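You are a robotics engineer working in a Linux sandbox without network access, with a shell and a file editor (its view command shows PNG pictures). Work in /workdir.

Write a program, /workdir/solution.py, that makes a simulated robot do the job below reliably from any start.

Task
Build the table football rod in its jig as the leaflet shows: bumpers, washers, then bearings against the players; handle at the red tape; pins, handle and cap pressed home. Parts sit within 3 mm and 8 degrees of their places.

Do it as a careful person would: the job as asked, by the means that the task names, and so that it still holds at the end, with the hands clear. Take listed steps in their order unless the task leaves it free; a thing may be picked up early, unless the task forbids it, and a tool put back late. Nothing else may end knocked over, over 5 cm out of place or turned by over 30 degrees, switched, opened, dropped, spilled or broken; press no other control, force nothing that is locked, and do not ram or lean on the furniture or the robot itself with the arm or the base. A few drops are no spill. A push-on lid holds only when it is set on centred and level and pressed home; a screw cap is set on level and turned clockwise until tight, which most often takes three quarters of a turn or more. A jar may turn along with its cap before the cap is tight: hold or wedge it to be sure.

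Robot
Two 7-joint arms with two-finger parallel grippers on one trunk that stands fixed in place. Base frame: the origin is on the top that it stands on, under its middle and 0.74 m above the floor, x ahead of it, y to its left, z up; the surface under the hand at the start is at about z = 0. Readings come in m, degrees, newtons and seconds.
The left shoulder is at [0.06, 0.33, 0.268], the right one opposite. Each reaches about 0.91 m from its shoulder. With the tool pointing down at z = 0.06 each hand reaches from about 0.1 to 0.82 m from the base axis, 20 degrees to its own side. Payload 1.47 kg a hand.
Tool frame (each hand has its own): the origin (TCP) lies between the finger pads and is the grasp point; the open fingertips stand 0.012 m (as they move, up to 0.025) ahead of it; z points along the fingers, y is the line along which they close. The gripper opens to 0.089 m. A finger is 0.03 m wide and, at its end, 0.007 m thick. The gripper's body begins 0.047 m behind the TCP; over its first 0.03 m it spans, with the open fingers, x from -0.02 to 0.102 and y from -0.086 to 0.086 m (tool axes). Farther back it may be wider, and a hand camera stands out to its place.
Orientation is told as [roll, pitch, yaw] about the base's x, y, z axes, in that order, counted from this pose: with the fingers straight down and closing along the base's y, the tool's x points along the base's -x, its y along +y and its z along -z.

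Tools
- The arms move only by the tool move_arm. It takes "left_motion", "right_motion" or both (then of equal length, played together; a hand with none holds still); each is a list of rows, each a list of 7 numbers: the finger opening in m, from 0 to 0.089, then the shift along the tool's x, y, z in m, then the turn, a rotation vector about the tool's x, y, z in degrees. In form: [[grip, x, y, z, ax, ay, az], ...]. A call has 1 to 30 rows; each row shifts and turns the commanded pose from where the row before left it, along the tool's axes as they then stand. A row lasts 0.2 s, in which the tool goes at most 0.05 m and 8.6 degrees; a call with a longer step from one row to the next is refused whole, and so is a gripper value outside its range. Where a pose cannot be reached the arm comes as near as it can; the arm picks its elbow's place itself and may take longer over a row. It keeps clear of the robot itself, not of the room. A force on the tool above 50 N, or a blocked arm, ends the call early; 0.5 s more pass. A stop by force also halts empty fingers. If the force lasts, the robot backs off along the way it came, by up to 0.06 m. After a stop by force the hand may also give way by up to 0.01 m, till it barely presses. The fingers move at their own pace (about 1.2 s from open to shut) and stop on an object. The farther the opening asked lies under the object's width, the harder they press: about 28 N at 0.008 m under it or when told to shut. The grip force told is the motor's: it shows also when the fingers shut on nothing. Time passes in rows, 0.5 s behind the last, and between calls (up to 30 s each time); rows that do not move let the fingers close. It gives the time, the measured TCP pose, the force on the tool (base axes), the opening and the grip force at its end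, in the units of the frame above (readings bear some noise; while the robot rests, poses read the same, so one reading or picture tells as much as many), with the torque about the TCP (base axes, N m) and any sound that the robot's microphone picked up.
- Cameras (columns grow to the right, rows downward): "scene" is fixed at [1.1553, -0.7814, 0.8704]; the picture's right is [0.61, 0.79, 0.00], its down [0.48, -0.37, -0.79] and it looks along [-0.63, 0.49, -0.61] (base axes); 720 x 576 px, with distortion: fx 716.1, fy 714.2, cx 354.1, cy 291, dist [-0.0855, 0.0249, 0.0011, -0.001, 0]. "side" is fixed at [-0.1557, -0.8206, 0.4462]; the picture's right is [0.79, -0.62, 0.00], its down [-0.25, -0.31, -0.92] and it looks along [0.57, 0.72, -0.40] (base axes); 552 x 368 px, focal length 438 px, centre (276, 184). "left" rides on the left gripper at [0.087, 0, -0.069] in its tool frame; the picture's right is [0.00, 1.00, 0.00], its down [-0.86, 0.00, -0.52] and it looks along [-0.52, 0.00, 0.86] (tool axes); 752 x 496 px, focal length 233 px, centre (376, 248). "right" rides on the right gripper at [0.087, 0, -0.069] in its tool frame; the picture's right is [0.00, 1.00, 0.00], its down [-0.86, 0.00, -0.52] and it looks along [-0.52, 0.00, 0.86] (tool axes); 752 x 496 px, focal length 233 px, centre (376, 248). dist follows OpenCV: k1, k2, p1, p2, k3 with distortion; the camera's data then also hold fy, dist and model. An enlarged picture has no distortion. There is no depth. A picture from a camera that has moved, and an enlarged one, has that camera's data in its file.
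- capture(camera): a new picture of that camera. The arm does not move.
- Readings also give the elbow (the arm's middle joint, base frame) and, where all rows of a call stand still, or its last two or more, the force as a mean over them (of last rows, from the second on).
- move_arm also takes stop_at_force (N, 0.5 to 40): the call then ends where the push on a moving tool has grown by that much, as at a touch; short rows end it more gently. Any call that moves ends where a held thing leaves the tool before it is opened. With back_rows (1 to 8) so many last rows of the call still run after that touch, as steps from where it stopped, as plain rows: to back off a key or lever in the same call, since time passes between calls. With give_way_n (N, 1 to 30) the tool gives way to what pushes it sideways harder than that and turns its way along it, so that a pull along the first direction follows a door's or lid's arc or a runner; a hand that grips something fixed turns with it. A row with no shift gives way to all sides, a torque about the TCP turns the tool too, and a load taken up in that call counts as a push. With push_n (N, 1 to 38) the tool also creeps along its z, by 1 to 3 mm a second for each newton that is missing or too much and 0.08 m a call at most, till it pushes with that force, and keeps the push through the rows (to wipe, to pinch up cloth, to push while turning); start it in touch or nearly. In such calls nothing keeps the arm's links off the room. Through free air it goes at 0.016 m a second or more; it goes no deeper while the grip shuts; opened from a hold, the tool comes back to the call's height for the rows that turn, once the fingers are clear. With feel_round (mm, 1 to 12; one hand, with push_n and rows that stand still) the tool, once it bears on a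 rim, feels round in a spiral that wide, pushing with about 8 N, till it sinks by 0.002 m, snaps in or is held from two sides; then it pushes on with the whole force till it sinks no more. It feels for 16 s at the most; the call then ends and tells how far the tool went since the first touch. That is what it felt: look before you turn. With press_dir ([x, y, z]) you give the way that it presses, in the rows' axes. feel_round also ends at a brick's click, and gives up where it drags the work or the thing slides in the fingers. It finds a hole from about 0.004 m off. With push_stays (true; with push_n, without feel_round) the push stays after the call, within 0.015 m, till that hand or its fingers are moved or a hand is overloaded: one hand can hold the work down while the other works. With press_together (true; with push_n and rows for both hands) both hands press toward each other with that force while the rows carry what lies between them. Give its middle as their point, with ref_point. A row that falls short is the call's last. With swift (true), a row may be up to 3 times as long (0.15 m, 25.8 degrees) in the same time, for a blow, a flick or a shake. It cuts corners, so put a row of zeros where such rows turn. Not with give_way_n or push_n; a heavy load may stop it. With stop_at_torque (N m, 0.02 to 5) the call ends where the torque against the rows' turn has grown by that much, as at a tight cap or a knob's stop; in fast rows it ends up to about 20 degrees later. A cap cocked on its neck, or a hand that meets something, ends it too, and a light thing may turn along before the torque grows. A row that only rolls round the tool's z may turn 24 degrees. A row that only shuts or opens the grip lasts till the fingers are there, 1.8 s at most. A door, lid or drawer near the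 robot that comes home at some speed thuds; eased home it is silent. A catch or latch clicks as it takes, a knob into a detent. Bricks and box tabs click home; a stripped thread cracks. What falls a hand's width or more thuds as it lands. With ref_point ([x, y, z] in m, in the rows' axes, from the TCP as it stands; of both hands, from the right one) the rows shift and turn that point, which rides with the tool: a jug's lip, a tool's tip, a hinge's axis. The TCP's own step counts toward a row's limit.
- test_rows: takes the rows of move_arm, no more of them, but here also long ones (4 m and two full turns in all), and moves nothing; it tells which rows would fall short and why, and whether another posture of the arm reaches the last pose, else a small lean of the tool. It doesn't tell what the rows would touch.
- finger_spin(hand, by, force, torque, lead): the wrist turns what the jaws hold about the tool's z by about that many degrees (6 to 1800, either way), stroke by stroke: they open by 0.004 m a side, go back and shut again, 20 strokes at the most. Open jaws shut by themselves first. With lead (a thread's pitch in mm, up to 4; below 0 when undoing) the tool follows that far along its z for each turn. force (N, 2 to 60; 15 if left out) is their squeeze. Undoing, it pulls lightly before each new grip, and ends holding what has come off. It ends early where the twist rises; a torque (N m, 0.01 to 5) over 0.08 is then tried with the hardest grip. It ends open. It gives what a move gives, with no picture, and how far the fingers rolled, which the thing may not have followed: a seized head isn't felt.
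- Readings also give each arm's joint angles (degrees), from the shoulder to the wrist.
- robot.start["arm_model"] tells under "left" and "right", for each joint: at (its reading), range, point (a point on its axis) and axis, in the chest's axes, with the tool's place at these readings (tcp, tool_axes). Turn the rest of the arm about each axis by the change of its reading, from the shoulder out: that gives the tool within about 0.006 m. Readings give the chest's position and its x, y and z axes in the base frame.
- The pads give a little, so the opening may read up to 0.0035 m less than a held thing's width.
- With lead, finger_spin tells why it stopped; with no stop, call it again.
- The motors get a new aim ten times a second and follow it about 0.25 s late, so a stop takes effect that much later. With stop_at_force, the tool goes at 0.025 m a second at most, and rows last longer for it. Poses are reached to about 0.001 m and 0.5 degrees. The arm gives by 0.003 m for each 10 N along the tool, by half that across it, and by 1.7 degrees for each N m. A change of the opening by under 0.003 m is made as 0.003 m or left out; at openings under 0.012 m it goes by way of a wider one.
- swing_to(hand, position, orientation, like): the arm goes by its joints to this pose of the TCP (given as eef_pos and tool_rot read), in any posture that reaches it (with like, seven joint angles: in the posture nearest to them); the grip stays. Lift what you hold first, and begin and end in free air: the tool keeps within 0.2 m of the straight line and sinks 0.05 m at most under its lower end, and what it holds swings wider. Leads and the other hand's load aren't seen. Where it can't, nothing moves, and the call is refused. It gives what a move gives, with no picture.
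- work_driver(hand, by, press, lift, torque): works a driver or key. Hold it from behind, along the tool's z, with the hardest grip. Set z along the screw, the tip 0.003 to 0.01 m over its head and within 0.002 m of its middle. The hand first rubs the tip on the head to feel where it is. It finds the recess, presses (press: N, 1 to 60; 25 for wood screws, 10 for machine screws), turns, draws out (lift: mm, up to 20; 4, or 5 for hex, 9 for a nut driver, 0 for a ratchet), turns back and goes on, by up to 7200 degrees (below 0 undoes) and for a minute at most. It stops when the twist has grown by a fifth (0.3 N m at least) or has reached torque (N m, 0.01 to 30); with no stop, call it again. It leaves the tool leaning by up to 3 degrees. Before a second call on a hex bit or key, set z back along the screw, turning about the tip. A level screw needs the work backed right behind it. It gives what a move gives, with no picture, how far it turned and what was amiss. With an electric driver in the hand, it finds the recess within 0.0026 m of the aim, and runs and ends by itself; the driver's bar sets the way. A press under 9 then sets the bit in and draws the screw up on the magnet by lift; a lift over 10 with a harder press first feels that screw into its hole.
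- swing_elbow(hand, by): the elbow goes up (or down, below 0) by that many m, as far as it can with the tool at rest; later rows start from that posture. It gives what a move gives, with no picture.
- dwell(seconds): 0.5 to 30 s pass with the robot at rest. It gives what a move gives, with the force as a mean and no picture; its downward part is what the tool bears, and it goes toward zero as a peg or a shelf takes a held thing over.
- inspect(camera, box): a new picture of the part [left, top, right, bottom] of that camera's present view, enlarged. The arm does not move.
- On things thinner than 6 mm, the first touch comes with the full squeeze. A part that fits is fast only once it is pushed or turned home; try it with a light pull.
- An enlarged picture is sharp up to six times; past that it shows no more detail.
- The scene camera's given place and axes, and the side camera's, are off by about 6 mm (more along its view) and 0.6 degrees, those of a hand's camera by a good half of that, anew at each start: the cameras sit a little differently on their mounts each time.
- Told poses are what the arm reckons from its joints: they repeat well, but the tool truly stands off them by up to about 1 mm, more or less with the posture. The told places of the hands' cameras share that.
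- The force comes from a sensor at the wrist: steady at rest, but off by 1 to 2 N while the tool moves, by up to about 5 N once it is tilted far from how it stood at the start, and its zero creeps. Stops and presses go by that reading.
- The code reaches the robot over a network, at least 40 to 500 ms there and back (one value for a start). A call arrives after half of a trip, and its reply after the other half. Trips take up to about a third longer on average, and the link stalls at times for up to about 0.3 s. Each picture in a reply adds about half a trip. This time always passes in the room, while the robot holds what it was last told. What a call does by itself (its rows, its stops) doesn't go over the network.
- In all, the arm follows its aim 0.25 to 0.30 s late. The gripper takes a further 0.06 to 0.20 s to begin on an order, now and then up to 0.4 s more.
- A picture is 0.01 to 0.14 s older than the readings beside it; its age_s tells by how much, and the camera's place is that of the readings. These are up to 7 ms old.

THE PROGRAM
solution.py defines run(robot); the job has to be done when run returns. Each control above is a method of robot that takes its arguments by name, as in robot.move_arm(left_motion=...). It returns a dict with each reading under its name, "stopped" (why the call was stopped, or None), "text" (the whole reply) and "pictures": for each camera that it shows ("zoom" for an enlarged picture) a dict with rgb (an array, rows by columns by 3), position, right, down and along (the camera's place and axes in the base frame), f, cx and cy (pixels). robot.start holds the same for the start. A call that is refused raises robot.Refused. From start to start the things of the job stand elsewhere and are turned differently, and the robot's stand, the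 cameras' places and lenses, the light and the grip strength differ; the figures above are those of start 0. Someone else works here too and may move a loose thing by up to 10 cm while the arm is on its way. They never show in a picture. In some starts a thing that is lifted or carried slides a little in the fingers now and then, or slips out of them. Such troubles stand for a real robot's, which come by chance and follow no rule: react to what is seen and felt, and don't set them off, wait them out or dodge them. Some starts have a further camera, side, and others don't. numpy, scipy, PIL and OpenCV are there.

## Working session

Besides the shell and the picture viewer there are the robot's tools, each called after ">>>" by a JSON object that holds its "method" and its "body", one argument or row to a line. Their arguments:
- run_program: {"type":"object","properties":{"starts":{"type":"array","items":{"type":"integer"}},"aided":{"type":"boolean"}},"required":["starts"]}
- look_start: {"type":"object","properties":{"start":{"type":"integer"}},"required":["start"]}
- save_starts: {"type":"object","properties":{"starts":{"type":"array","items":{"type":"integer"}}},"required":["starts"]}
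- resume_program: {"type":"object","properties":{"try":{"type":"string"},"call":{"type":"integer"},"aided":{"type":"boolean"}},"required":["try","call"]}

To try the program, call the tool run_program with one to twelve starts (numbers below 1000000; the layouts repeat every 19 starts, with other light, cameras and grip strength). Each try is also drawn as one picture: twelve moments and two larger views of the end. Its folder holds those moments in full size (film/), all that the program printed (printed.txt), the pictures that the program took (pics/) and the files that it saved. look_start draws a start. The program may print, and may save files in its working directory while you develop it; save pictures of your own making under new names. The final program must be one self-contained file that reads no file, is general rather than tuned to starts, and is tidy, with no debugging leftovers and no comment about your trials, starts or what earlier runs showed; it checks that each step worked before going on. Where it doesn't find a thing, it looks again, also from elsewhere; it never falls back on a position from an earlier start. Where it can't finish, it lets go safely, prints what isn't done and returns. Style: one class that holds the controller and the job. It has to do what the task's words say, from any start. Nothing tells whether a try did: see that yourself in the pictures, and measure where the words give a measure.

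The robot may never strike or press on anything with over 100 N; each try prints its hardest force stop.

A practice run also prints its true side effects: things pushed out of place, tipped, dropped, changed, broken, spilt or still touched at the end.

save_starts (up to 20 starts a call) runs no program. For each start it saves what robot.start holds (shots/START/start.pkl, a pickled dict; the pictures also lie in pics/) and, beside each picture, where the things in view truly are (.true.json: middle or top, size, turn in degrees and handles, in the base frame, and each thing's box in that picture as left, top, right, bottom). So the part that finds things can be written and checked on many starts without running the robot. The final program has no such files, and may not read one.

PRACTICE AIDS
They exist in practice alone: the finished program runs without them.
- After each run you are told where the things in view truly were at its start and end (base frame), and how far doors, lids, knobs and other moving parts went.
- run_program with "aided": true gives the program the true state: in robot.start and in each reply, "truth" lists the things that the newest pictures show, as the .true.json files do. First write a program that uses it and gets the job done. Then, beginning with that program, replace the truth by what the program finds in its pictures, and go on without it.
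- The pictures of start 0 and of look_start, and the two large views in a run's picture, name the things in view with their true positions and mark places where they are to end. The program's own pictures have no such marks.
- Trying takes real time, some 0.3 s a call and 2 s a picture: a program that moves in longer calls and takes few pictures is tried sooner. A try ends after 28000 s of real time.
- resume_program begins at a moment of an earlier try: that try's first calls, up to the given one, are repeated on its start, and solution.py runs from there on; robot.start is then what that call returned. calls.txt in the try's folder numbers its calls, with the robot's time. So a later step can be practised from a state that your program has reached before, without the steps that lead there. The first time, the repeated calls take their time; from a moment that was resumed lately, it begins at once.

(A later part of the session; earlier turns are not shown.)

```bash
cd /workdir; cat src/f_job.py
```

```text
    # ------------------------------------------------------------------ players, rod and chests

    def station(self, index, height):
        """The pose over one of the jig's three pockets."""
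        return self.all_of("jig")[0].pose @ frame([0.0, STATIONS[index] * MM, height])

    def fitted_at(self, kind, index):
        return min((thing for thing in self.all_of(kind) if thing.fitted),
                   key=lambda thing: np.linalg.norm(spot(thing.pose) - spot(self.station(index, ROD_HEIGHT))))

    def sits(self, hand, thing, goal):
        """Whether a thing that the hand has just let go of is seen to sit at its goal."""
        thing.pose = goal
        if not self.look_at(hand, thing, (2, 2, 0.5, 1.5, 1.5, 2), reach=0.0045):
            self.find_again(thing)
            return False
        thing.fitted = np.linalg.norm(spot(thing.pose) - spot(goal)) < 0.0028 and angle_between(thing.pose, goal) < 6.0
        return thing.fitted

    def fit_player(self, index):
        goal = self.station(index, PLAYER_FLOOR)
        hand, player, _ = self.fetch("player", goal[None])
        self.carry(hand, shifted(goal, Z * HOVER))
        self.bring(hand, shifted(goal, Z * 0.009))
        if self.feel_down(hand, goal) > 0.002:
            self.play({hand: self.still(hand, 2)}, push_n=6.0, feel_round=4.0)
        self.release(hand, 0.052)
        return self.sits(hand, player, goal)

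    def groove_line(self, rod):
        """The rod's pose in the players' grooves, with its holes up and over theirs."""
        points = np.array([spot(self.fitted_at("player", index).pose) for index in range(3)])
        along = (points[2] - points[0]) * np.sign((points[2] - points[0]) @ axis(rod.pose, 0))
        return frame([*points.mean(0)[:2], ROD_HEIGHT], turn(Z, heading(along)))

    def clear_line(self):
        """Moves a loose part aside that the rod would shut in. Returns True when there is none left."""
        rod = self.all_of("rod")[0]
        for thing in self.all_of("chest") + self.all_of("pin"):
            ways, resting = self.grasps(thing), rod.pose
            now = self.marks(thing, ways, [thing.pose], 0.005).max()
            rod.pose = self.groove_line(rod)
            later = self.marks(thing, ways, [thing.pose], 0.005).max()
            rod.pose = resting
            if later < min(0.45, 0.8 * now) and now > 0:
                plan = self.plan(thing, *self.goals(thing.kind, 1), aside=True)
                if self.pick(plan.hand, thing, plan.way):
                    self.put_down(plan.hand, plan.goal)
                return False
        return True

    def rod_grasps(self, rod, goal):
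        """A grasp for each hand that suits the rod's place and its goal."""
        options = {}
        for hand in HANDS:
            end, ways = SIDE[hand] * np.sign(axis(rod.pose, 0)[1]), []
            for along, side, roll in product(np.arange(0.06, 0.39, 0.015), (0.0, 180.0), (0.0, -20.0, 20.0)):
                axes = attitude(side, 0.0, roll)
                pose = frame(X * end * along - axes[:, 2] * (tip_reach(0.015) - 0.007), axes)
                demerit = abs(roll) / 150 + abs(along - 0.24) + 0.15 * (axes[0, 0] * end < 0)
                ways.append(SimpleNamespace(pose=pose, width=0.015, along=along, demerit=demerit))
            marks = self.marks(rod, ways, [rod.pose, goal], 0.014)[HANDS.index(hand)].min(0)
            options[hand] = list(zip(marks, ways))
        pairs = [(min(left[0], right[0]) + 0.1 * (left[0] + right[0]), left[1].pose, right[1].pose)
                 for left in options["left"] for right in options["right"] if left[1].along + right[1].along > 0.3]
        mark, *grasps = max(pairs, key=lambda pair: pair[0])
        if mark <= 0:
            raise Trouble("the rod is out of reach")
        return dict(zip(HANDS, grasps))

    def move_both(self, poses, step=0.02, rest=0, **options):
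        count = max(len(self.rows(hand, [poses[hand]], step)) for hand in HANDS)
        return self.play({hand: self.rows(hand, [poses[hand]], step, count) + self.still(hand, rest) for hand in HANDS},
                         **options)

    def shift_both(self, offset, **options):
        return self.move_both({hand: shifted(self.aim[hand], offset) for hand in HANDS}, **options)

    def grip_both(self, opening):
        self.opening = {hand: opening for hand in HANDS}
        self.play({hand: self.still(hand) for hand in HANDS})

    def measure_rod(self, rod, points):
        """Corrects the rod's place along its axis and its roll by its tape and holes."""
        views = []
        for point in points:
            hand = self.visit(point, 0.17, (90.0, 270.0), (15.0, 0.0, 30.0))
            views.append(self.snap(hand, point, 0.13))
            for player in self.all_of("player"):
                if np.linalg.norm(spot(player.pose) - point) < 0.03:
                    self.measure(views[-1], player, (1.5, 1.5, 0.2, 0.5, 0.5, 1.5), reach=0.003)
        if rod.fitted:
            line = self.groove_line(rod)
            rod.pose = shifted(line, axis(line, 0) * ((spot(rod.pose) - spot(line)) @ axis(line, 0)))
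        results = []
        for roll, slide in product((0.0, -20.0, 20.0), (0.0, -0.004, 0.004)):
            pose = rod.pose @ frame(X * slide, turn(X, roll))
            scenery = self.pieces([rod]) + [(pose, part) for part in DRAWINGS["rod"] if part.solid]
            spread = (3, 0.2, 0.2, 10, 0, 0.05) if rod.fitted else (3, 0.7, 0.2, 10, 0, 0.1)
            results.append(fit(views, "markings", pose, spread, scenery, level_axes(pose)))
        pose, mark = max(results, key=lambda result: result[1])
        if mark > FAIR:
            rod.pose = pose
        return mark > FAIR

    def lay_rod(self):
        rod = self.all_of("rod")[0]
        if not rod.fitted and not self.measure_rod(rod, placed(rod.pose, [X * -0.355, X * -0.17, X * 0.17])):
            self.find_again(rod)
            return False
        goal = self.groove_line(rod)
        grasps = self.rod_grasps(rod, goal)
        for hand in HANDS:
            self.park(hand)
        self.grip_both(0.029)
        for hand in HANDS:
            self.travel(hand, shifted(rod.pose @ grasps[hand], Z * HOVER))
        for hand in HANDS:
            self.settle(hand, shifted(rod.pose @ grasps[hand], Z * 0.02))
            self.shift(hand, -Z * 0.02, step=0.005, stop_at_force=6.0)
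            self.settle(hand, rod.pose @ grasps[hand])
        self.grip_both(0.007)
        self.held = {hand: (rod, grasps[hand]) for hand in HANDS}
        height = ROD_HEIGHT + (0.008 if rod.fitted else 0.034)
        self.shift_both(Z * (height - spot(rod.pose)[2]), step=0.01)
        self.move_both({hand: shifted(goal, Z * (height - ROD_HEIGHT)) @ grasps[hand] for hand in HANDS}, step=0.015)
        self.shift_both(Z * (ROD_HEIGHT + 0.008 - height), step=0.01, rest=2)
        for _ in range(3):
            self.shift_both(np.mean([spot(goal) - spot(self.held_pose(hand)) for hand in HANDS], 0) * [0.6, 0.6, 0.0])
        self.shift_both(-Z * 0.010, step=0.001, rest=1, stop_at_force=3.0)
        self.held = {hand: None for hand in HANDS}
        self.grip_both(0.029)
        self.shift_both(Z * HOVER)
        rod.pose, rod.fitted = goal, True
        if not self.measure_rod(rod, [spot(self.station(index, ROD_HEIGHT)) for index in (2, 1, 0)]):
            return False
        goal = self.groove_line(rod)
        return np.linalg.norm(spot(rod.pose) - spot(goal)) < 0.0008 and angle_between(rod.pose, goal) < 5.0

    def hole(self, index):
        """The place of the rod's hole at a station, on its axis."""
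        holes = placed(self.all_of("rod")[0].pose, np.outer(STATIONS, X) * MM)
        return holes[np.linalg.norm(holes - spot(self.station(index, ROD_HEIGHT)), axis=1).argmin()]

    def goals(self, kind, index):
        """The poses in which a chest or a pin is held at a station, and the things that it may touch there."""
        if kind == "chest":
            goal = frame([*self.hole(index)[:2], ROD_HEIGHT], self.station(index, 0.0)[:3, :3])
            return goal[None], self.all_of("rod") + self.all_of("player")
        upright = turn(Z, np.arange(0.0, 360.0, 15.0)) @ turn(Y, 90.0)
        return frame([*self.hole(index)[:2], CHEST_TOP + 0.028], upright), ()

    def fit_chest(self, index):
        hand, chest, goal = self.fetch("chest", *self.goals("chest", index))
        self.carry(hand, shifted(goal, Z * HOVER))
        for toward_head in (0.0015, 0.003, 0.0):
            self.bring(hand, shifted(goal, Z * 0.014 + axis(goal, 0) * toward_head))
            if self.feel_down(hand, shifted(goal, Z * 0.0055)) < 0.0:
                self.shift(hand, (spot(goal) - spot(self.held_pose(hand))) * [1, 1, 0], rest=1)
                if self.feel_down(hand, goal) < 0.0015:
                    break
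        self.release(hand, 0.04)
        return self.sits(hand, chest, goal)

    # ------------------------------------------------------------------ pins

    def set_pin(self, index):
        """Takes a pin and starts it in the holes of a chest and the rod. Returns it, or None if it did not go in."""
        chest = self.fitted_at("chest", index)
        hand, pin, goal = self.fetch("pin", *self.goals("pin", index))
        self.look_in_hand(hand)
        height = CHEST_TOP + DRAWINGS["pin"][1].high[0]
        ahead = unit(axis(goal @ self.held[hand][1], 2) * [1, 1, 0])
        along = axis(self.all_of("rod")[0].pose, 0)

        def depth():
            return height - spot(self.held_pose(hand))[2]

        for forward, sideways in PECKS[:5]:
            over = frame([*spot(chest.pose)[:2], height + 0.04], goal[:3, :3])
            view = self.carry(hand, over, spot(chest.pose) + Z * 0.014)
            self.measure(view, chest, (1.5, 3, 0.3, 0.5, 0.5, 1.0), reach=0.012)
            touching = frame([*placed(chest.pose, Z * 0.014)[:2], height], goal[:3, :3])
            self.bring(hand, shifted(touching, Z * 0.006 + (ahead * forward + np.cross(Z, ahead) * sideways) * MM))
            self.feel_down(hand, shifted(touching, -Z * 0.012))
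            for slide in (0.0, 0.0012, -0.0012, 0.0024, -0.0024):
                if 0.004 < depth() < 0.008:
                    self.shift(hand, Z * 0.002)
                    self.shift(hand, along * (slide + (self.hole(index) - spot(self.held_pose(hand))) @ along), step=0.003)
                    self.feel_down(hand, shifted(touching, -Z * 0.012))
            if depth() >= 0.008:
                self.shift(hand, -Z * (0.018 - depth()), step=0.001, stop_at_force=10.0)
                self.release(hand, 0.024, -axis(self.aim[hand], 2) * 0.04)
                self.shift(hand, Z * 0.05)
                pin.pose = frame(spot(pin.pose), goal[:3, :3])
                return pin
            self.shift(hand, Z * (depth() + 0.02), step=0.005)
        self.put_down(hand, self.plan_down(hand))
        return None

    def plan_down(self, hand):
        """The best open place for the thing that a hand holds."""
        thing, grasp = self.held[hand]
        places = self.open_places(thing)
        return places[self.rate(hand, places @ grasp, self.opening[hand] + 0.02).argmax()]

    def press(self, hand, direction, way, force=PRESS):
        """Pushes on in short steps till the force is reached or the tool has gone so far."""
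        start, zero = spot(self.pose(hand)), self.force(hand)
        for _ in range(40):
            missing = force - (zero - self.force(hand)) @ direction
            if missing < 1.0 or (spot(self.pose(hand)) - start) @ direction > way:
                break
            if not self.shift(hand, direction * np.clip(missing * GIVE / 2, 0.0007, 0.004), step=0.002):
                break

    def fit_pin(self, index):
        """Starts a pin, unless one stands in this chest already, and presses it home with the shut fingers."""
        standing = [pin for pin in self.all_of("pin") if np.linalg.norm(spot(pin.pose) - self.hole(index)) < 0.045
                    and axis(pin.pose, 0)[2] < -0.9]
        pin = standing[0] if standing else self.set_pin(index)
        if pin is None:
            return False
        home = frame([*spot(pin.pose)[:2], CHEST_TOP + 0.004], pin.pose[:3, :3])
        tools = frame(spot(home) + Z * (0.004 + tip_reach(0.0)), np.array([attitude(yaw) for yaw in range(0, 360, 45)]))
        hand, tool = self.handiest([tools, shifted(tools, Z * HOVER)], 0.0, [pin])

        def proud():
            return spot(self.pose(hand))[2] - spot(tool)[2]

        self.set_grip(hand, 0.0)
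        self.travel(hand, shifted(tool, Z * HOVER))
        self.settle(hand, shifted(tool, Z * 0.028))
        self.shift(hand, -Z * 0.034, step=0.002, stop_at_force=4.0)
        self.press(hand, -Z, proud() + 0.004)
        pin.pose = shifted(home, Z * proud())
        self.shift(hand, Z * HOVER)
        self.set_grip(hand, 0.04)
        if spot(pin.pose)[2] < spot(home)[2] - 0.003 or not self.look_at(hand, pin, (2, 2, 0.3, 0, 0, 0), reach=0.006):
            self.find_again(pin)
            return False
        pin.fitted = spot(pin.pose)[2] < spot(home)[2] + 0.002
        return pin.fitted

    def handiest(self, stages, opening, skip):
        """The hand, and the first pose of the series, that suit best all along; the other hand is parked."""
        options = []
        for hand in HANDS:
            effort = np.abs(self.postures(hand, stages[0])[0] - self.joints(hand)).max(1)
            reach = np.linalg.norm(spot(stages[0]) - self.shoulder[hand], axis=1)
            marks = np.min([self.rate(hand, poses, opening, skip) for poses in stages], 0) - effort / 1000 - reach
            options.append((marks.max(), hand, stages[0][marks.argmax()]))
        _, hand, pose = max(options, key=lambda option: option[0])
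        self.park(OTHER[hand])
        return hand, pose

    # ------------------------------------------------------------------ parts that go over the rod's ends

    def on_rod(self, end, distance):
        """The pose on the rod's axis at a distance toward an end, with x inward and z up."""
        rod = self.all_of("rod")[0].pose
        return frame(placed(rod, X * end * distance), turn(Z, heading(-end * axis(rod, 0))))

    def along_rod(self, end, pose):
        return end * placed(inverse(self.all_of("rod")[0].pose), spot(pose))[0]

    def thread(self, kind, end):
        """Takes a part and sets it onto an end of the rod. Returns the part, or None if it did not go on."""
        rod, half = self.all_of("rod")[0], max(part.high[0] for part in DRAWINGS[kind])
        rolls = frame(axes=turn(X, np.array([0.0, -20.0, 20.0])))
        before = rod.pose
        hand, thing, goal = self.fetch(kind, self.on_rod(end, ROD_END + half + 0.004) @ rolls, [rod])
        view = self.carry(hand, shifted(goal, Z * HOVER), placed(rod.pose, X * end * (ROD_END - 0.03)))
        self.measure_end(view, rod)
        goal = rod.pose @ inverse(before) @ goal
        inward = axis(goal, 0) * np.sign(axis(goal, 0) @ axis(self.on_rod(end, 0.0), 0))
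        self.bring(hand, shifted(goal, Z * 0.025 - inward * 0.004))

        def depth():
            return ROD_END + half - self.along_rod(end, self.held_pose(hand))

        for up, aside in PECKS:
            self.bring(hand, shifted(goal, (np.cross(Z, inward) * aside + Z * up) * MM))
            self.shift(hand, inward * 0.016, step=0.001, stop_at_force=6.0)
            if depth() > 0.007:
                break
            self.shift(hand, -inward * (depth() + 0.004), step=0.004)
        else:
            self.shift(hand, Z * HOVER)
            self.put_down(hand, self.plan_down(hand))
            thing.pose = turned_about(thing.pose, spot(thing.pose), 180.0)
            return None
        self.shift(hand, inward * (THREAD[kind] - depth()), step=0.003, stop_at_force=6.0)
        self.release(hand, self.width(hand) + 0.012)
        thing.pose = self.on_rod(end, self.along_rod(end, thing.pose))
        return thing

    def measure_end(self, view, rod):
        """Corrects the rod's pose, within the play of the pockets, by the bright band on one of its ends."""
        pose, mark = fit([view], "gleam", rod.pose, (0, 0.5, 0, 0, 0, 0.25), self.in_the_way(rod), level_axes(rod.pose), 0.004)
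        if mark > FAIR:
            rod.pose = pose

    def push_home(self, thing, end):
        """Pushes a part along the rod with the fingers' edges. Returns how far short of its seat it stays."""
        half = max(part.high[0] for part in DRAWINGS[thing.kind])
        opening = 0.0 if thing.kind in ("cap", "handle") else 0.021
        first, last = self.along_rod(end, thing.pose) + half + FINGER_EDGE + 0.008, SEATS[thing.kind] + half + FINGER_EDGE
        forks = frame(Z * (tip_reach(opening) - 0.009), np.array([attitude(0.0), attitude(180.0)]))
        stages = [self.on_rod(end, distance) @ forks for distance in (first, (first + last) / 2, last + 0.01)]
        hand, tool = self.handiest(stages, opening, [thing] + self.all_of("rod"))
        inward = axis(self.on_rod(end, 0.0), 0)

        def short():
            return self.along_rod(end, self.pose(hand)) - last

        self.set_grip(hand, max(opening, 0.0))
        self.travel(hand, shifted(tool, Z * HOVER))
        self.settle(hand, shifted(tool, Z * 0.025))
        self.shift(hand, -Z * 0.025, step=0.005, stop_at_force=5.0)
        self.settle(hand, tool)
        if short() > 0.012:
            self.shift(hand, inward * (short() - 0.008), step=0.01, stop_at_force=5.0)
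        self.shift(hand, inward * (short() + 0.004), step=0.001, stop_at_force=5.0)
        if thing.kind in ("cap", "handle"):
            self.press(hand, inward, short() + 0.012)
        left = short()
        thing.pose = self.on_rod(end, SEATS[thing.kind] + max(left, 0.0))
        self.move(hand, shifted(self.pose(hand), -inward * 0.005), step=0.005)
        self.shift(hand, Z * HOVER)
        return hand, left

    def fit_on_end(self, kind, end):
        on = [thing for thing in self.all_of(kind) if not thing.fitted
              and np.linalg.norm(placed(inverse(self.all_of("rod")[0].pose), spot(thing.pose))[1:]) < 0.005]
        thing = on[0] if on else self.thread(kind, end)
        if thing is None:
            return False
        hand, left = self.push_home(thing, end)
        self.set_grip(hand, 0.05)
        if not self.look_at(hand, thing, (3, 0.5, 0.3, 0, 0.5, 0.5)):
            self.find_again(thing)
            return False
        thing.fitted = left < 0.0025 and self.along_rod(end, thing.pose) - SEATS[kind] < 0.005
        return thing.fitted

    # ------------------------------------------------------------------ the job

    def steps(self):
        """The leaflet's steps: what each is called, its method and the method's arguments."""
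        steps = [(f"player {index + 1}", self.fit_player, index) for index in range(3)]
        steps += [("room for the rod", self.clear_line), ("rod", self.lay_rod)]
        steps += [(f"chest {index + 1}", self.fit_chest, index) for index in range(3)]
        steps += [(f"pin {index + 1}", self.fit_pin, index) for index in range(3)]
        steps += [(f"{kind} at the {name} end", self.fit_on_end, kind, end) for kind in ("bumper", "washer", "bearing")
                  for name, end in (("handle", -1), ("cap", 1))]
        return steps + [("cap", self.fit_on_end, "cap", 1), ("handle", self.fit_on_end, "handle", -1)]

    def insist(self, name, step, *arguments):
        """Does a step, and does it again where its check fails or its part gets lost."""
        for _ in range(6):
            try:
                if step(*arguments):
                    return
            except Lost as lost:
                self.let_go()
                self.find_again(lost.args[0])
        raise Trouble(f"{name} did not pass its check")

    def let_go(self):
        """Sets down what the hands hold and lifts them clear."""
        for hand in HANDS:
            if self.held[hand]:
                self.shift(hand, -Z * spot(self.pose(hand))[2], step=0.005, stop_at_force=3.0)
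        for hand in HANDS:
            if self.held[hand] or spot(self.pose(hand))[2] < 0.12:
                self.release(hand, min(MAX_OPENING, self.width(hand) + 0.014))

    def build(self):
        steps = self.steps()
        try:
            self.take_stock()
            while steps:
                self.insist(*steps[0])
                steps.pop(0)
        except (Trouble, Lost, self.robot.Refused) as trouble:
            print(f"Stopped: {trouble}. Not done: " + ", ".join(step[0] for step in steps))
            self.let_go()
        for hand in HANDS:
            self.park(hand)
```

```bash
cd /workdir; cat src/a_head.py src/c_motion.py
```

```text
"""Builds the table football rod in its jig with two arms and their hand cameras."""

from itertools import product
from types import SimpleNamespace

import cv2
import numpy as np
from scipy.optimize import least_squares
from scipy.spatial import ConvexHull
from scipy.spatial.transform import Rotation

HANDS = ("left", "right")
SIDE = {"left": 1.0, "right": -1.0}
OTHER = {"left": "right", "right": "left"}
X, Y, Z = np.eye(3)
MM = 0.001
MAX_OPENING = 0.089


def unit(vector):
    return np.asarray(vector, float) / np.linalg.norm(vector)


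def turn(axis, degrees):
    return Rotation.from_rotvec(np.multiply.outer(degrees, unit(axis)), degrees=True).as_matrix()


def heading(vector):
    return np.degrees(np.arctan2(vector[..., 1], vector[..., 0]))


def wrap(degrees, period=360.0):
    return (degrees + period / 2) % period - period / 2


def attitude(yaw, pitch=0.0, roll=0.0):
    """Tool axes as columns. A positive pitch raises the camera's side of the hand."""
    return turn(Z, yaw) @ turn(Y, pitch) @ turn(X, roll) @ np.diag([-1.0, 1.0, -1.0])


def frame(position=(0.0, 0.0, 0.0), axes=np.eye(3)):
    """A pose, or a stack of them, as 4 by 4 matrices."""
    position = np.asarray(position, float)
    pose = np.zeros(np.broadcast_shapes(position.shape[:-1], axes.shape[:-2]) + (4, 4))
    pose[..., :3, :3], pose[..., :3, 3], pose[..., 3, 3] = axes, position, 1.0
    return pose


def spot(pose):
    return pose[..., :3, 3]


def axis(pose, index):
    return pose[..., :3, index]


def placed(pose, points):
    """Points of a frame, told in the frame that its pose is told in."""
    return np.asarray(points, float) @ np.swapaxes(pose[..., :3, :3], -1, -2) + (
        spot(pose)[..., None, :] if pose.ndim > 2 else spot(pose))


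def inverse(pose):
    return np.linalg.inv(pose)


def shifted(pose, offset):
    return frame(offset) @ pose


def turned_about(pose, point, degrees, direction=Z):
    return frame(point, turn(direction, degrees)) @ shifted(pose, -np.asarray(point))


def level_axes(pose):
    return turn(Z, heading(axis(pose, 0)))


def angle_between(first, second):
    return float(np.degrees(np.linalg.norm(Rotation.from_matrix(first[:3, :3].T @ second[:3, :3]).as_rotvec())))


def tip_reach(opening):
    """How far the fingertips stand ahead of the TCP at this opening."""
    return float(np.interp(opening, [0.0, 0.016, 0.032, 0.045, 0.06, 0.089],
                           [0.0241, 0.0249, 0.0246, 0.0235, 0.021, 0.0122]))


def lattice(low, high, spacing):
    """Points on the faces of a box."""
    lines = [np.linspace(a, b, int(np.ceil(abs(b - a) / spacing)) + 1) for a, b in zip(low, high)]
    points = np.stack(np.meshgrid(*lines), -1).reshape(-1, 3)
    return points[(np.isclose(points, low) | np.isclose(points, high)).any(1)]


def hand_cloud(opening):
    """Points on the gripper in the tool frame, and the room that each of them needs."""
    half, tip = opening / 2 / MM, tip_reach(opening) / MM
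    finger = [((-11, half, tip - 4), (11, half + 7, tip), 5, 0),
              ((-15, half, tip - 34), (15, half + 7, tip - 4), 8, 0),
              ((-9, half + 7, tip - 42), (9, half + 13.5, tip - 8), 9, 0),
              ((-14, half + 4, tip - 58), (14, half + 22, tip - 42), 14, 2),
              ((-16, 10, -47), (16, 52 + half * 0.6, tip - 58), 20, 3),
              ((-22, 10, -77), (30, 66 + half * 0.45, -47), 26, 4),
              ((30, 12, -100), (102, 46, -50), 25, 4),
              ((-43, 12, -150), (43, 45, -64), 29, 4)]
    points = [lattice(low, high, spacing) for low, high, spacing, _ in finger]
    room = np.concatenate([np.full(len(part), row[3]) for part, row in zip(points, finger)])
    points = np.concatenate(points)
    return np.concatenate([points, points * [1, -1, 1]]) * MM, np.tile(room, 2) * MM


def project(view, points):
    local = (np.asarray(points, float) - spot(view.pose)) @ view.pose[:3, :3]
    return view.centre + view.f * local[..., :2] / np.maximum(local[..., 2:], 1e-4)


def sight(view, pixels):
    flat = (np.asarray(pixels, float) - view.centre) / view.f
    return np.concatenate([flat, np.ones_like(flat[..., :1])], -1) @ view.pose[:3, :3].T


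def on_plane(view, pixels, origin, normal=Z):
    """Where the lines of sight meet a plane."""
    rays, eye = sight(view, pixels), spot(view.pose)
    return eye + rays * (((origin - eye) @ normal) / (rays @ normal))[..., None]


def twist(values):
    """The pose that a shift and a rotation vector stand for."""
    return frame(values[:3], Rotation.from_rotvec(values[3:]).as_matrix())


def told_pose(picture):
    axes = np.column_stack([picture["right"], picture["down"], picture["along"]])
    return frame(picture["position"], Rotation.from_matrix(axes).as_matrix())


class Trouble(Exception):
    """The job cannot go on. Its argument says why."""


class Lost(Exception):
    """A thing has left the fingers. Its argument is that thing."""


class RodBuilder:
    """Drives the robot and does the job. Lengths are in m, angles in degrees, forces in N."""

    def __init__(self, robot):
        self.robot = robot
        self.state = robot.start
        self.arms = robot.start["arm_model"]
        self.chest = np.array(robot.start["chest position"])
        self.bias = {hand: np.zeros(3) for hand in HANDS}
        self.aim = {hand: self.pose(hand) for hand in HANDS}
        self.opening = {hand: min(MAX_OPENING, self.width(hand)) for hand in HANDS}
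        self.shoulder = {hand: self.chest + self.arms[hand]["point"][0] for hand in HANDS}
        self.mount, self.lens = {}, {}
        for hand in HANDS:
            picture = robot.start["pictures"][hand]
            tool = frame(spot(self.pose(hand)), np.array(self.arms[hand]["tool_axes"]).T)
            self.mount[hand] = inverse(tool) @ told_pose(picture)
            self.lens[hand] = picture["f"], np.array([picture["cx"], picture["cy"]]), picture["rgb"].shape[1::-1]
        self.mount_error = {hand: np.eye(4) for hand in HANDS}
        self.things = []
        self.table = None
        self.held = {hand: None for hand in HANDS}
        self.walls = [(frame(self.chest * [1, 1, 0]), block("grey", 45, 45, (0, 600)))]
        self.walls += [(frame(self.shoulder[hand] * [1, 1, 0], turn(Z, yaw)), block("white", half, half, (0, top)))
                       for hand in HANDS for yaw in (0.0, 30.0, 60.0) for half, top in ((45, 330), (52, 12))]

    # ------------------------------------------------------------------ readings

    def pose(self, hand):
        roll, pitch, yaw = self.state[hand + "_tool_rot"]
        return frame(self.state[hand + "_eef_pos"] - self.bias[hand], attitude(yaw, pitch, roll))

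    def joints(self, hand):
        return np.array(self.state[hand + "_joint angles"], float)

    def width(self, hand):
        return self.state[hand + "_grip_width"]

    def force(self, hand):
        return np.array(self.state[hand + "_contact_force"])

    def held_pose(self, hand):
        return self.pose(hand) @ inverse(self.held[hand][1])

    def mind_hold(self):
        """Fingers that reach the opening asked for hold nothing."""
        for hand in HANDS:
            if self.held[hand] and self.width(hand) < self.opening[hand] + 0.0007:
                thing = self.held[hand][0]
                thing.pose, self.held[hand] = self.held_pose(hand), None
                raise Lost(thing)

    # ------------------------------------------------------------------ kinematics and clearance

    def chain(self, hand, angles):
        """The tool's poses, and each joint's point and axis, for rows of joint angles."""
        arm = self.arms[hand]
        pose = frame(np.tile(self.chest, (len(angles), 1)))
        points, spins = [], []
        for point, spin, change in zip(arm["point"], arm["axis"], (angles - arm["at"]).T):
            points.append(placed(pose, [point])[:, 0])
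            spins.append(pose[:, :3, :3] @ unit(spin))
            swing = turn(spin, change)
            pose = pose @ frame(point - swing @ point, swing)
        tool = Rotation.from_matrix(np.array(arm["tool_axes"]).T).as_matrix()
        return pose @ frame(arm["tcp"], tool), np.stack(points, 1), np.stack(spins, 1)

    def postures(self, hand, poses, seeds=None):
        """Joint angles with the elbow up for tool poses, and the degrees left to the nearest stop."""
        if seeds is None:
            seeds = np.tile([0.0, 0.0, 0.0, 125.0, 0.0, 55.0, 0.0], (len(poses), 1))
            wrist = spot(poses) - 0.2 * axis(poses, 2) - self.shoulder[hand]
            seeds[:, 0] = heading(wrist) * self.arms[hand]["axis"][0][2]
            tool, _, spins = self.chain(hand, seeds)
            across = np.einsum("ni,ni->n", np.cross(axis(tool, 1), axis(poses, 1)), spins[:, 6])
            seeds[:, 6] = np.degrees(np.arctan2(across, np.einsum("ni,ni->n", axis(tool, 1), axis(poses, 1))))
        angles = np.array(seeds, float)
        low, high = np.array(self.arms[hand]["range"]).T
        for _ in range(30):
            tool, points, spins = self.chain(hand, angles)
            tilt = Rotation.from_matrix(poses[:, :3, :3] @ tool[:, :3, :3].swapaxes(1, 2)).as_rotvec()
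            error = np.hstack([spot(poses) - spot(tool), 0.3 * tilt])
            lever = np.concatenate([np.cross(spins, spot(tool)[:, None] - points), 0.3 * spins], 2)
            solver = lever @ np.linalg.inv(lever.swapaxes(1, 2) @ lever + 1e-4 * np.eye(6))
            wish = np.radians(angles) * [0, 0, -0.5, 0, 0, 0, 0]
            rest = error - np.einsum("nji,nj->ni", lever, wish)
            step = wish + np.einsum("nji,ni->nj", solver, rest)
            angles += np.degrees(step / np.maximum(1.0, np.abs(step).max(1, keepdims=True) / 0.4))
            angles[:, 6] = wrap(angles[:, 6])
            angles[:, :6] = np.clip(angles[:, :6], low[:6], high[:6])
        spare = np.minimum(angles - low, high - angles)
        spare[:, 3] = np.minimum(spare[:, 3], angles[:, 3] - 25.0)
        return angles, np.where(np.linalg.norm(error, axis=1) < 0.002, spare.min(1), -90.0)

    def pieces(self, skip=()):
        """The pieces of all known things that no hand holds, each with its thing's pose."""
        skip = [thing.name for thing in skip] + [held[0].name for held in self.held.values() if held]
        return [(thing.pose, part) for thing in self.things if thing.name not in skip for part in DRAWINGS[thing.kind]]

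    def clearance(self, clouds, room, skip=(), enough=0.03):
        """How much more than its room each cloud of points keeps from the things in the room."""
        least = np.full(len(clouds), enough)
        reach = enough + np.max(room)
        low, high = clouds.min(1) - reach, clouds.max(1) + reach
        for pose, part in self.walls + self.pieces(skip):
            middle, half = placed(pose, (part.low + part.high) / 2), (part.high - part.low) / 2
            extent = np.abs(pose[:3, :3]) @ half
            near = ((middle + extent > low) & (middle - extent < high)).all(1)
            if part.solid and near.any():
                local = (clouds[near] - spot(pose)) @ pose[:3, :3]
                outside = np.maximum(part.low - local, local - part.high)
                distance = np.sqrt((np.maximum(outside, 0.0) ** 2).sum(2)) + np.minimum(outside.max(2), 0.0)
                if len(part.planes) == 5:
                    distance = np.maximum(distance, (local @ part.planes[:, :3].T + part.planes[:, 3]).max(2))
                least[near] = np.minimum(least[near], (distance - room).min(1))
        return least

    def arm_clearance(self, hand, angles, opening, skip=(), load=()):
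        """The same for the forearm, the hand and points that the hand carries, table included."""
        tool, points, spins = self.chain(hand, angles)
        local, room = hand_cloud(opening)
        local = np.concatenate([local, np.reshape(load, (-1, 3))])
        room = np.concatenate([room, np.zeros(len(load))])
        elbow, wrist, flange = points[:, 3], points[:, 5], spot(tool) - 0.24 * axis(tool, 2)
        links = [elbow + (wrist - elbow) * share for share in np.linspace(0.3, 1.0, 7)]
        links += [flange, flange + 0.05 * axis(tool, 2), flange + 0.09 * axis(tool, 2)]
        clouds = np.concatenate([placed(tool, local), np.stack(links, 1)], 1)
        room = np.concatenate([room, np.full(len(links), 0.058)])
        over_table = (clouds[:, :, 2] - room)[:, room > 0].min(1)
        return np.minimum(self.clearance(clouds, room, skip), over_table)

    def rate(self, hand, poses, opening, skip=(), ample=0.006):
        """Marks tool poses from 1 (roomy and well in reach) down to below 0 (not possible)."""
        angles, spare = self.postures(hand, poses)
        marks = np.minimum((spare - 4.0) / 14.0, 1.0)
        able = marks > 0
        if able.any():
            free = np.minimum(self.arm_clearance(hand, angles[able], opening, skip) / ample, 1.0)
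            marks[able] = np.minimum(marks[able], free) * 0.8 + 0.1 * (marks[able] + free) * (free > 0)
        return marks

    # ------------------------------------------------------------------ moves

    def rows(self, hand, poses, step=0.04, least=1):
        """Rows that lead from the present aim through the poses, each along a straight line."""
        here, rows = self.aim[hand], []
        for goal in poses:
            change = inverse(here) @ goal
            spin = Rotation.from_matrix(change[:3, :3]).as_rotvec(degrees=True)
            count = int(np.ceil(max(least, np.linalg.norm(spot(change)) / step, np.linalg.norm(spin) / 8.0)))
            for share in np.arange(count) / count:
                shift = Rotation.from_rotvec(-spin * share, degrees=True).apply(spot(change)) / count
                rows.append([self.opening[hand], *map(float, shift), *map(float, spin / count)])
            here = goal
        return rows

    def still(self, hand, count=1):
        return [[self.opening[hand]] + [0.0] * 6] * count

    def play(self, motions, **options):
        """Plays the rows of one or both hands. Returns False if they did not run to their end."""
        length = max(len(rows) for rows in motions.values())
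        motions = {hand: rows + self.still(hand, length - len(rows)) for hand, rows in motions.items()}
        for start in range(0, length, 30):
            part = {hand: rows[start:start + 30] for hand, rows in motions.items()}
            self.state = self.robot.move_arm(**{hand + "_motion": rows for hand, rows in part.items()}, **options)
            cut = bool(self.state["stopped"]) or "out of reach" in self.state["text"]
            for hand, rows in part.items():
                before = after = self.aim[hand]
                for row in rows:
                    after = after @ twist([*row[1:4], *np.radians(row[4:])])
                way = spot(after) - spot(before)
                if cut and "on the row's line" in self.state["text"] and np.linalg.norm(way) > 1e-6:
                    after = shifted(before, unit(way) * ((spot(self.pose(hand)) - spot(before)) @ unit(way)))
                elif cut or "push_n" in options or "give_way_n" in options:
                    after = self.pose(hand)
                self.aim[hand] = after
            self.mind_hold()
            if cut:
                return False
        return True

    def move(self, hand, pose, step=0.04, rest=0, **options):
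        return self.play({hand: self.rows(hand, [pose], step) + self.still(hand, rest)}, **options)

    def shift(self, hand, offset, **options):
        return self.move(hand, shifted(self.aim[hand], offset), **options)

    def settle(self, hand, pose, within=0.0005):
        """Moves to a pose and takes out what the joints' friction leaves of the way."""
        self.move(hand, pose, step=0.02, rest=1)
        for _ in range(6):
            error = spot(pose) - spot(self.pose(hand))
            if np.linalg.norm(error) < within or np.linalg.norm(error) > 0.004:
                break
            self.shift(hand, error * 0.5)

    def set_grip(self, hand, opening):
        self.opening[hand] = float(np.clip(opening, 0.0, MAX_OPENING))
        self.play({hand: self.still(hand)})

    def swing(self, hand, pose, angles):
        roll, pitch, yaw = Rotation.from_matrix(pose[:3, :3] @ np.diag([-1.0, 1.0, -1.0])).as_euler("xyz", degrees=True)
        try:
            self.state = self.robot.swing_to(hand=hand, position=(spot(pose) + self.bias[hand]).tolist(),
                                             orientation=[roll, pitch, yaw], like=angles.tolist())
        except self.robot.Refused:
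            return self.move(hand, pose)
        self.aim[hand] = self.pose(hand) if self.state["stopped"] else pose
        self.mind_hold()
        return not self.state["stopped"]

    def route(self, hand, goal):
        """Postures that lead to a goal posture with the arm and its load clear of the room."""
        ends = np.array([self.joints(hand), goal])
        poses = self.chain(hand, ends)[0]
        load = ()
        if self.held[hand]:
            thing, grasp = self.held[hand]
            load = placed(inverse(grasp), np.concatenate([lattice(part.low, part.high, 0.03)
                                                          for part in DRAWINGS[thing.kind] if part.solid]))
        wanted = min(0.02, self.arm_clearance(hand, ends, self.opening[hand], load=load).min() - 0.002)
        best = -np.inf, None
        for rise, hub in ((0, 0), (0, 0.12), (0.04, 0), (0.04, 0.16), (0.1, 0), (0.08, 0.22), (0.15, 0.3)):
            stops = list(ends)
            if rise:
                raised, spare = self.postures(hand, shifted(poses, Z * rise), ends)
                stops[1:1] = list(raised[spare > 0])
            if hub:
                middle = ends.mean(0)[None]
                pose = self.chain(hand, middle)[0]
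                outward = (spot(pose)[0] - self.shoulder[hand]) * [1, 1, 0]
                pose[0, :3, 3] += unit(outward) * (np.clip(np.linalg.norm(outward), 0.27, 0.42) - np.linalg.norm(outward))
                pose[0, 2, 3] = max(hub, spot(poses)[:, 2].mean())
                middle, spare = self.postures(hand, pose, middle)
                stops[len(stops) // 2:len(stops) // 2] = list(middle[spare > 0])
            way = np.concatenate([np.linspace(a, b, 3 + int(np.abs(b - a).max() / 4)) for a, b in zip(stops, stops[1:])])
            free = self.arm_clearance(hand, way, self.opening[hand], load=load).min()
            if free > best[0]:
                best = free, stops
            if free >= wanted:
                break
        return best[1]

    def travel(self, hand, pose):
        """Goes through free air to a pose, by the joints, in hops that stay near a checked path."""
        stops = self.route(hand, self.postures(hand, pose[None])[0][0])
        hops = []
        for first, last in zip(stops, stops[1:]):
            count = int(np.ceil(np.max(np.abs(last - first) / [50, 50, 50, 60, 90, 90, 170])))
            hops += list(np.linspace(first, last, max(count, 1) + 1)[1:])
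        for angles, via in zip(hops, [*self.chain(hand, np.array(hops))[0][:-1], pose]):
            if not self.swing(hand, via, angles):
                return False
        return self.play({hand: self.still(hand)})

    def park(self, hand):
        pose = frame(self.shoulder[hand] * [1, 1, 0] + [0.12, SIDE[hand] * 0.27, 0.27], attitude(180 + SIDE[hand] * 60))
        if np.linalg.norm(spot(self.pose(hand)) - spot(pose)) > 0.02:
            self.travel(hand, pose)

    # ------------------------------------------------------------------ cameras

    def camera(self, hand, pose=None):
        """The whole view that the hand's camera has with the tool at a pose, without a picture."""
        f, centre, size = self.lens[hand]
        pose = self.pose(hand) if pose is None else pose
        return SimpleNamespace(f=f, centre=centre - 0.5, size=np.array(size, float),
                               pose=pose @ self.mount[hand] @ self.mount_error[hand])

    def enlarge(self, hand, box):
        picture = self.robot.inspect(camera=hand, box=[int(round(edge)) for edge in box])["pictures"]["zoom"]
        pose = shifted(told_pose(picture) @ self.mount_error[hand], -self.bias[hand])
        return make_view(picture, pose, [(self.pose(hand), part) for part in finger_pieces(self.width(hand))], hand)

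    def snap(self, hand, point, span):
        """An enlarged picture of a region, span wide, round a point."""
        camera = self.camera(hand)
        depth = max((point - spot(camera.pose)) @ axis(camera.pose, 2), 0.03)
        half = np.minimum(max(40.0, camera.f * span / depth / 2), camera.size / 2)
        middle = np.clip(project(camera, point), half, camera.size - half)
        return self.enlarge(hand, [*(middle - half), *(middle + half)])

    def viewpoint(self, hand, point, distance, yaw, slant=0.0):
        """Tool poses whose camera sees a point from this far, slant degrees off the plumb line."""
        axes = attitude(yaw, 12.0 - slant)
        line = axes @ turn(Y, -12.0) @ Z
        return frame(point - line * distance - axes @ spot(self.mount[hand]), axes)

    def visit(self, point, distance, yaws=range(0, 360, 30), slants=(0.0, 15.0, 30.0)):
        """Brings the camera of the hand that suits best over a point. Returns that hand."""
        options = []
        for hand in HANDS:
            poses = np.array([self.viewpoint(hand, point, distance, yaw, slant) for slant in slants for yaw in yaws])
            effort = np.abs(self.postures(hand, poses)[0] - self.joints(hand)).max(1)
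            marks = self.rate(hand, poses, self.opening[hand], ample=0.02) - effort / 1000
            marks -= np.repeat(np.arange(len(slants)), len(yaws)) * 0.1
            options.append((marks.max(), hand, poses[marks.argmax()]))
        mark, hand, pose = max(options, key=lambda option: option[0])
        if mark < -0.4:
            return None
        self.park(OTHER[hand])
        self.travel(hand, pose)
        return hand
```

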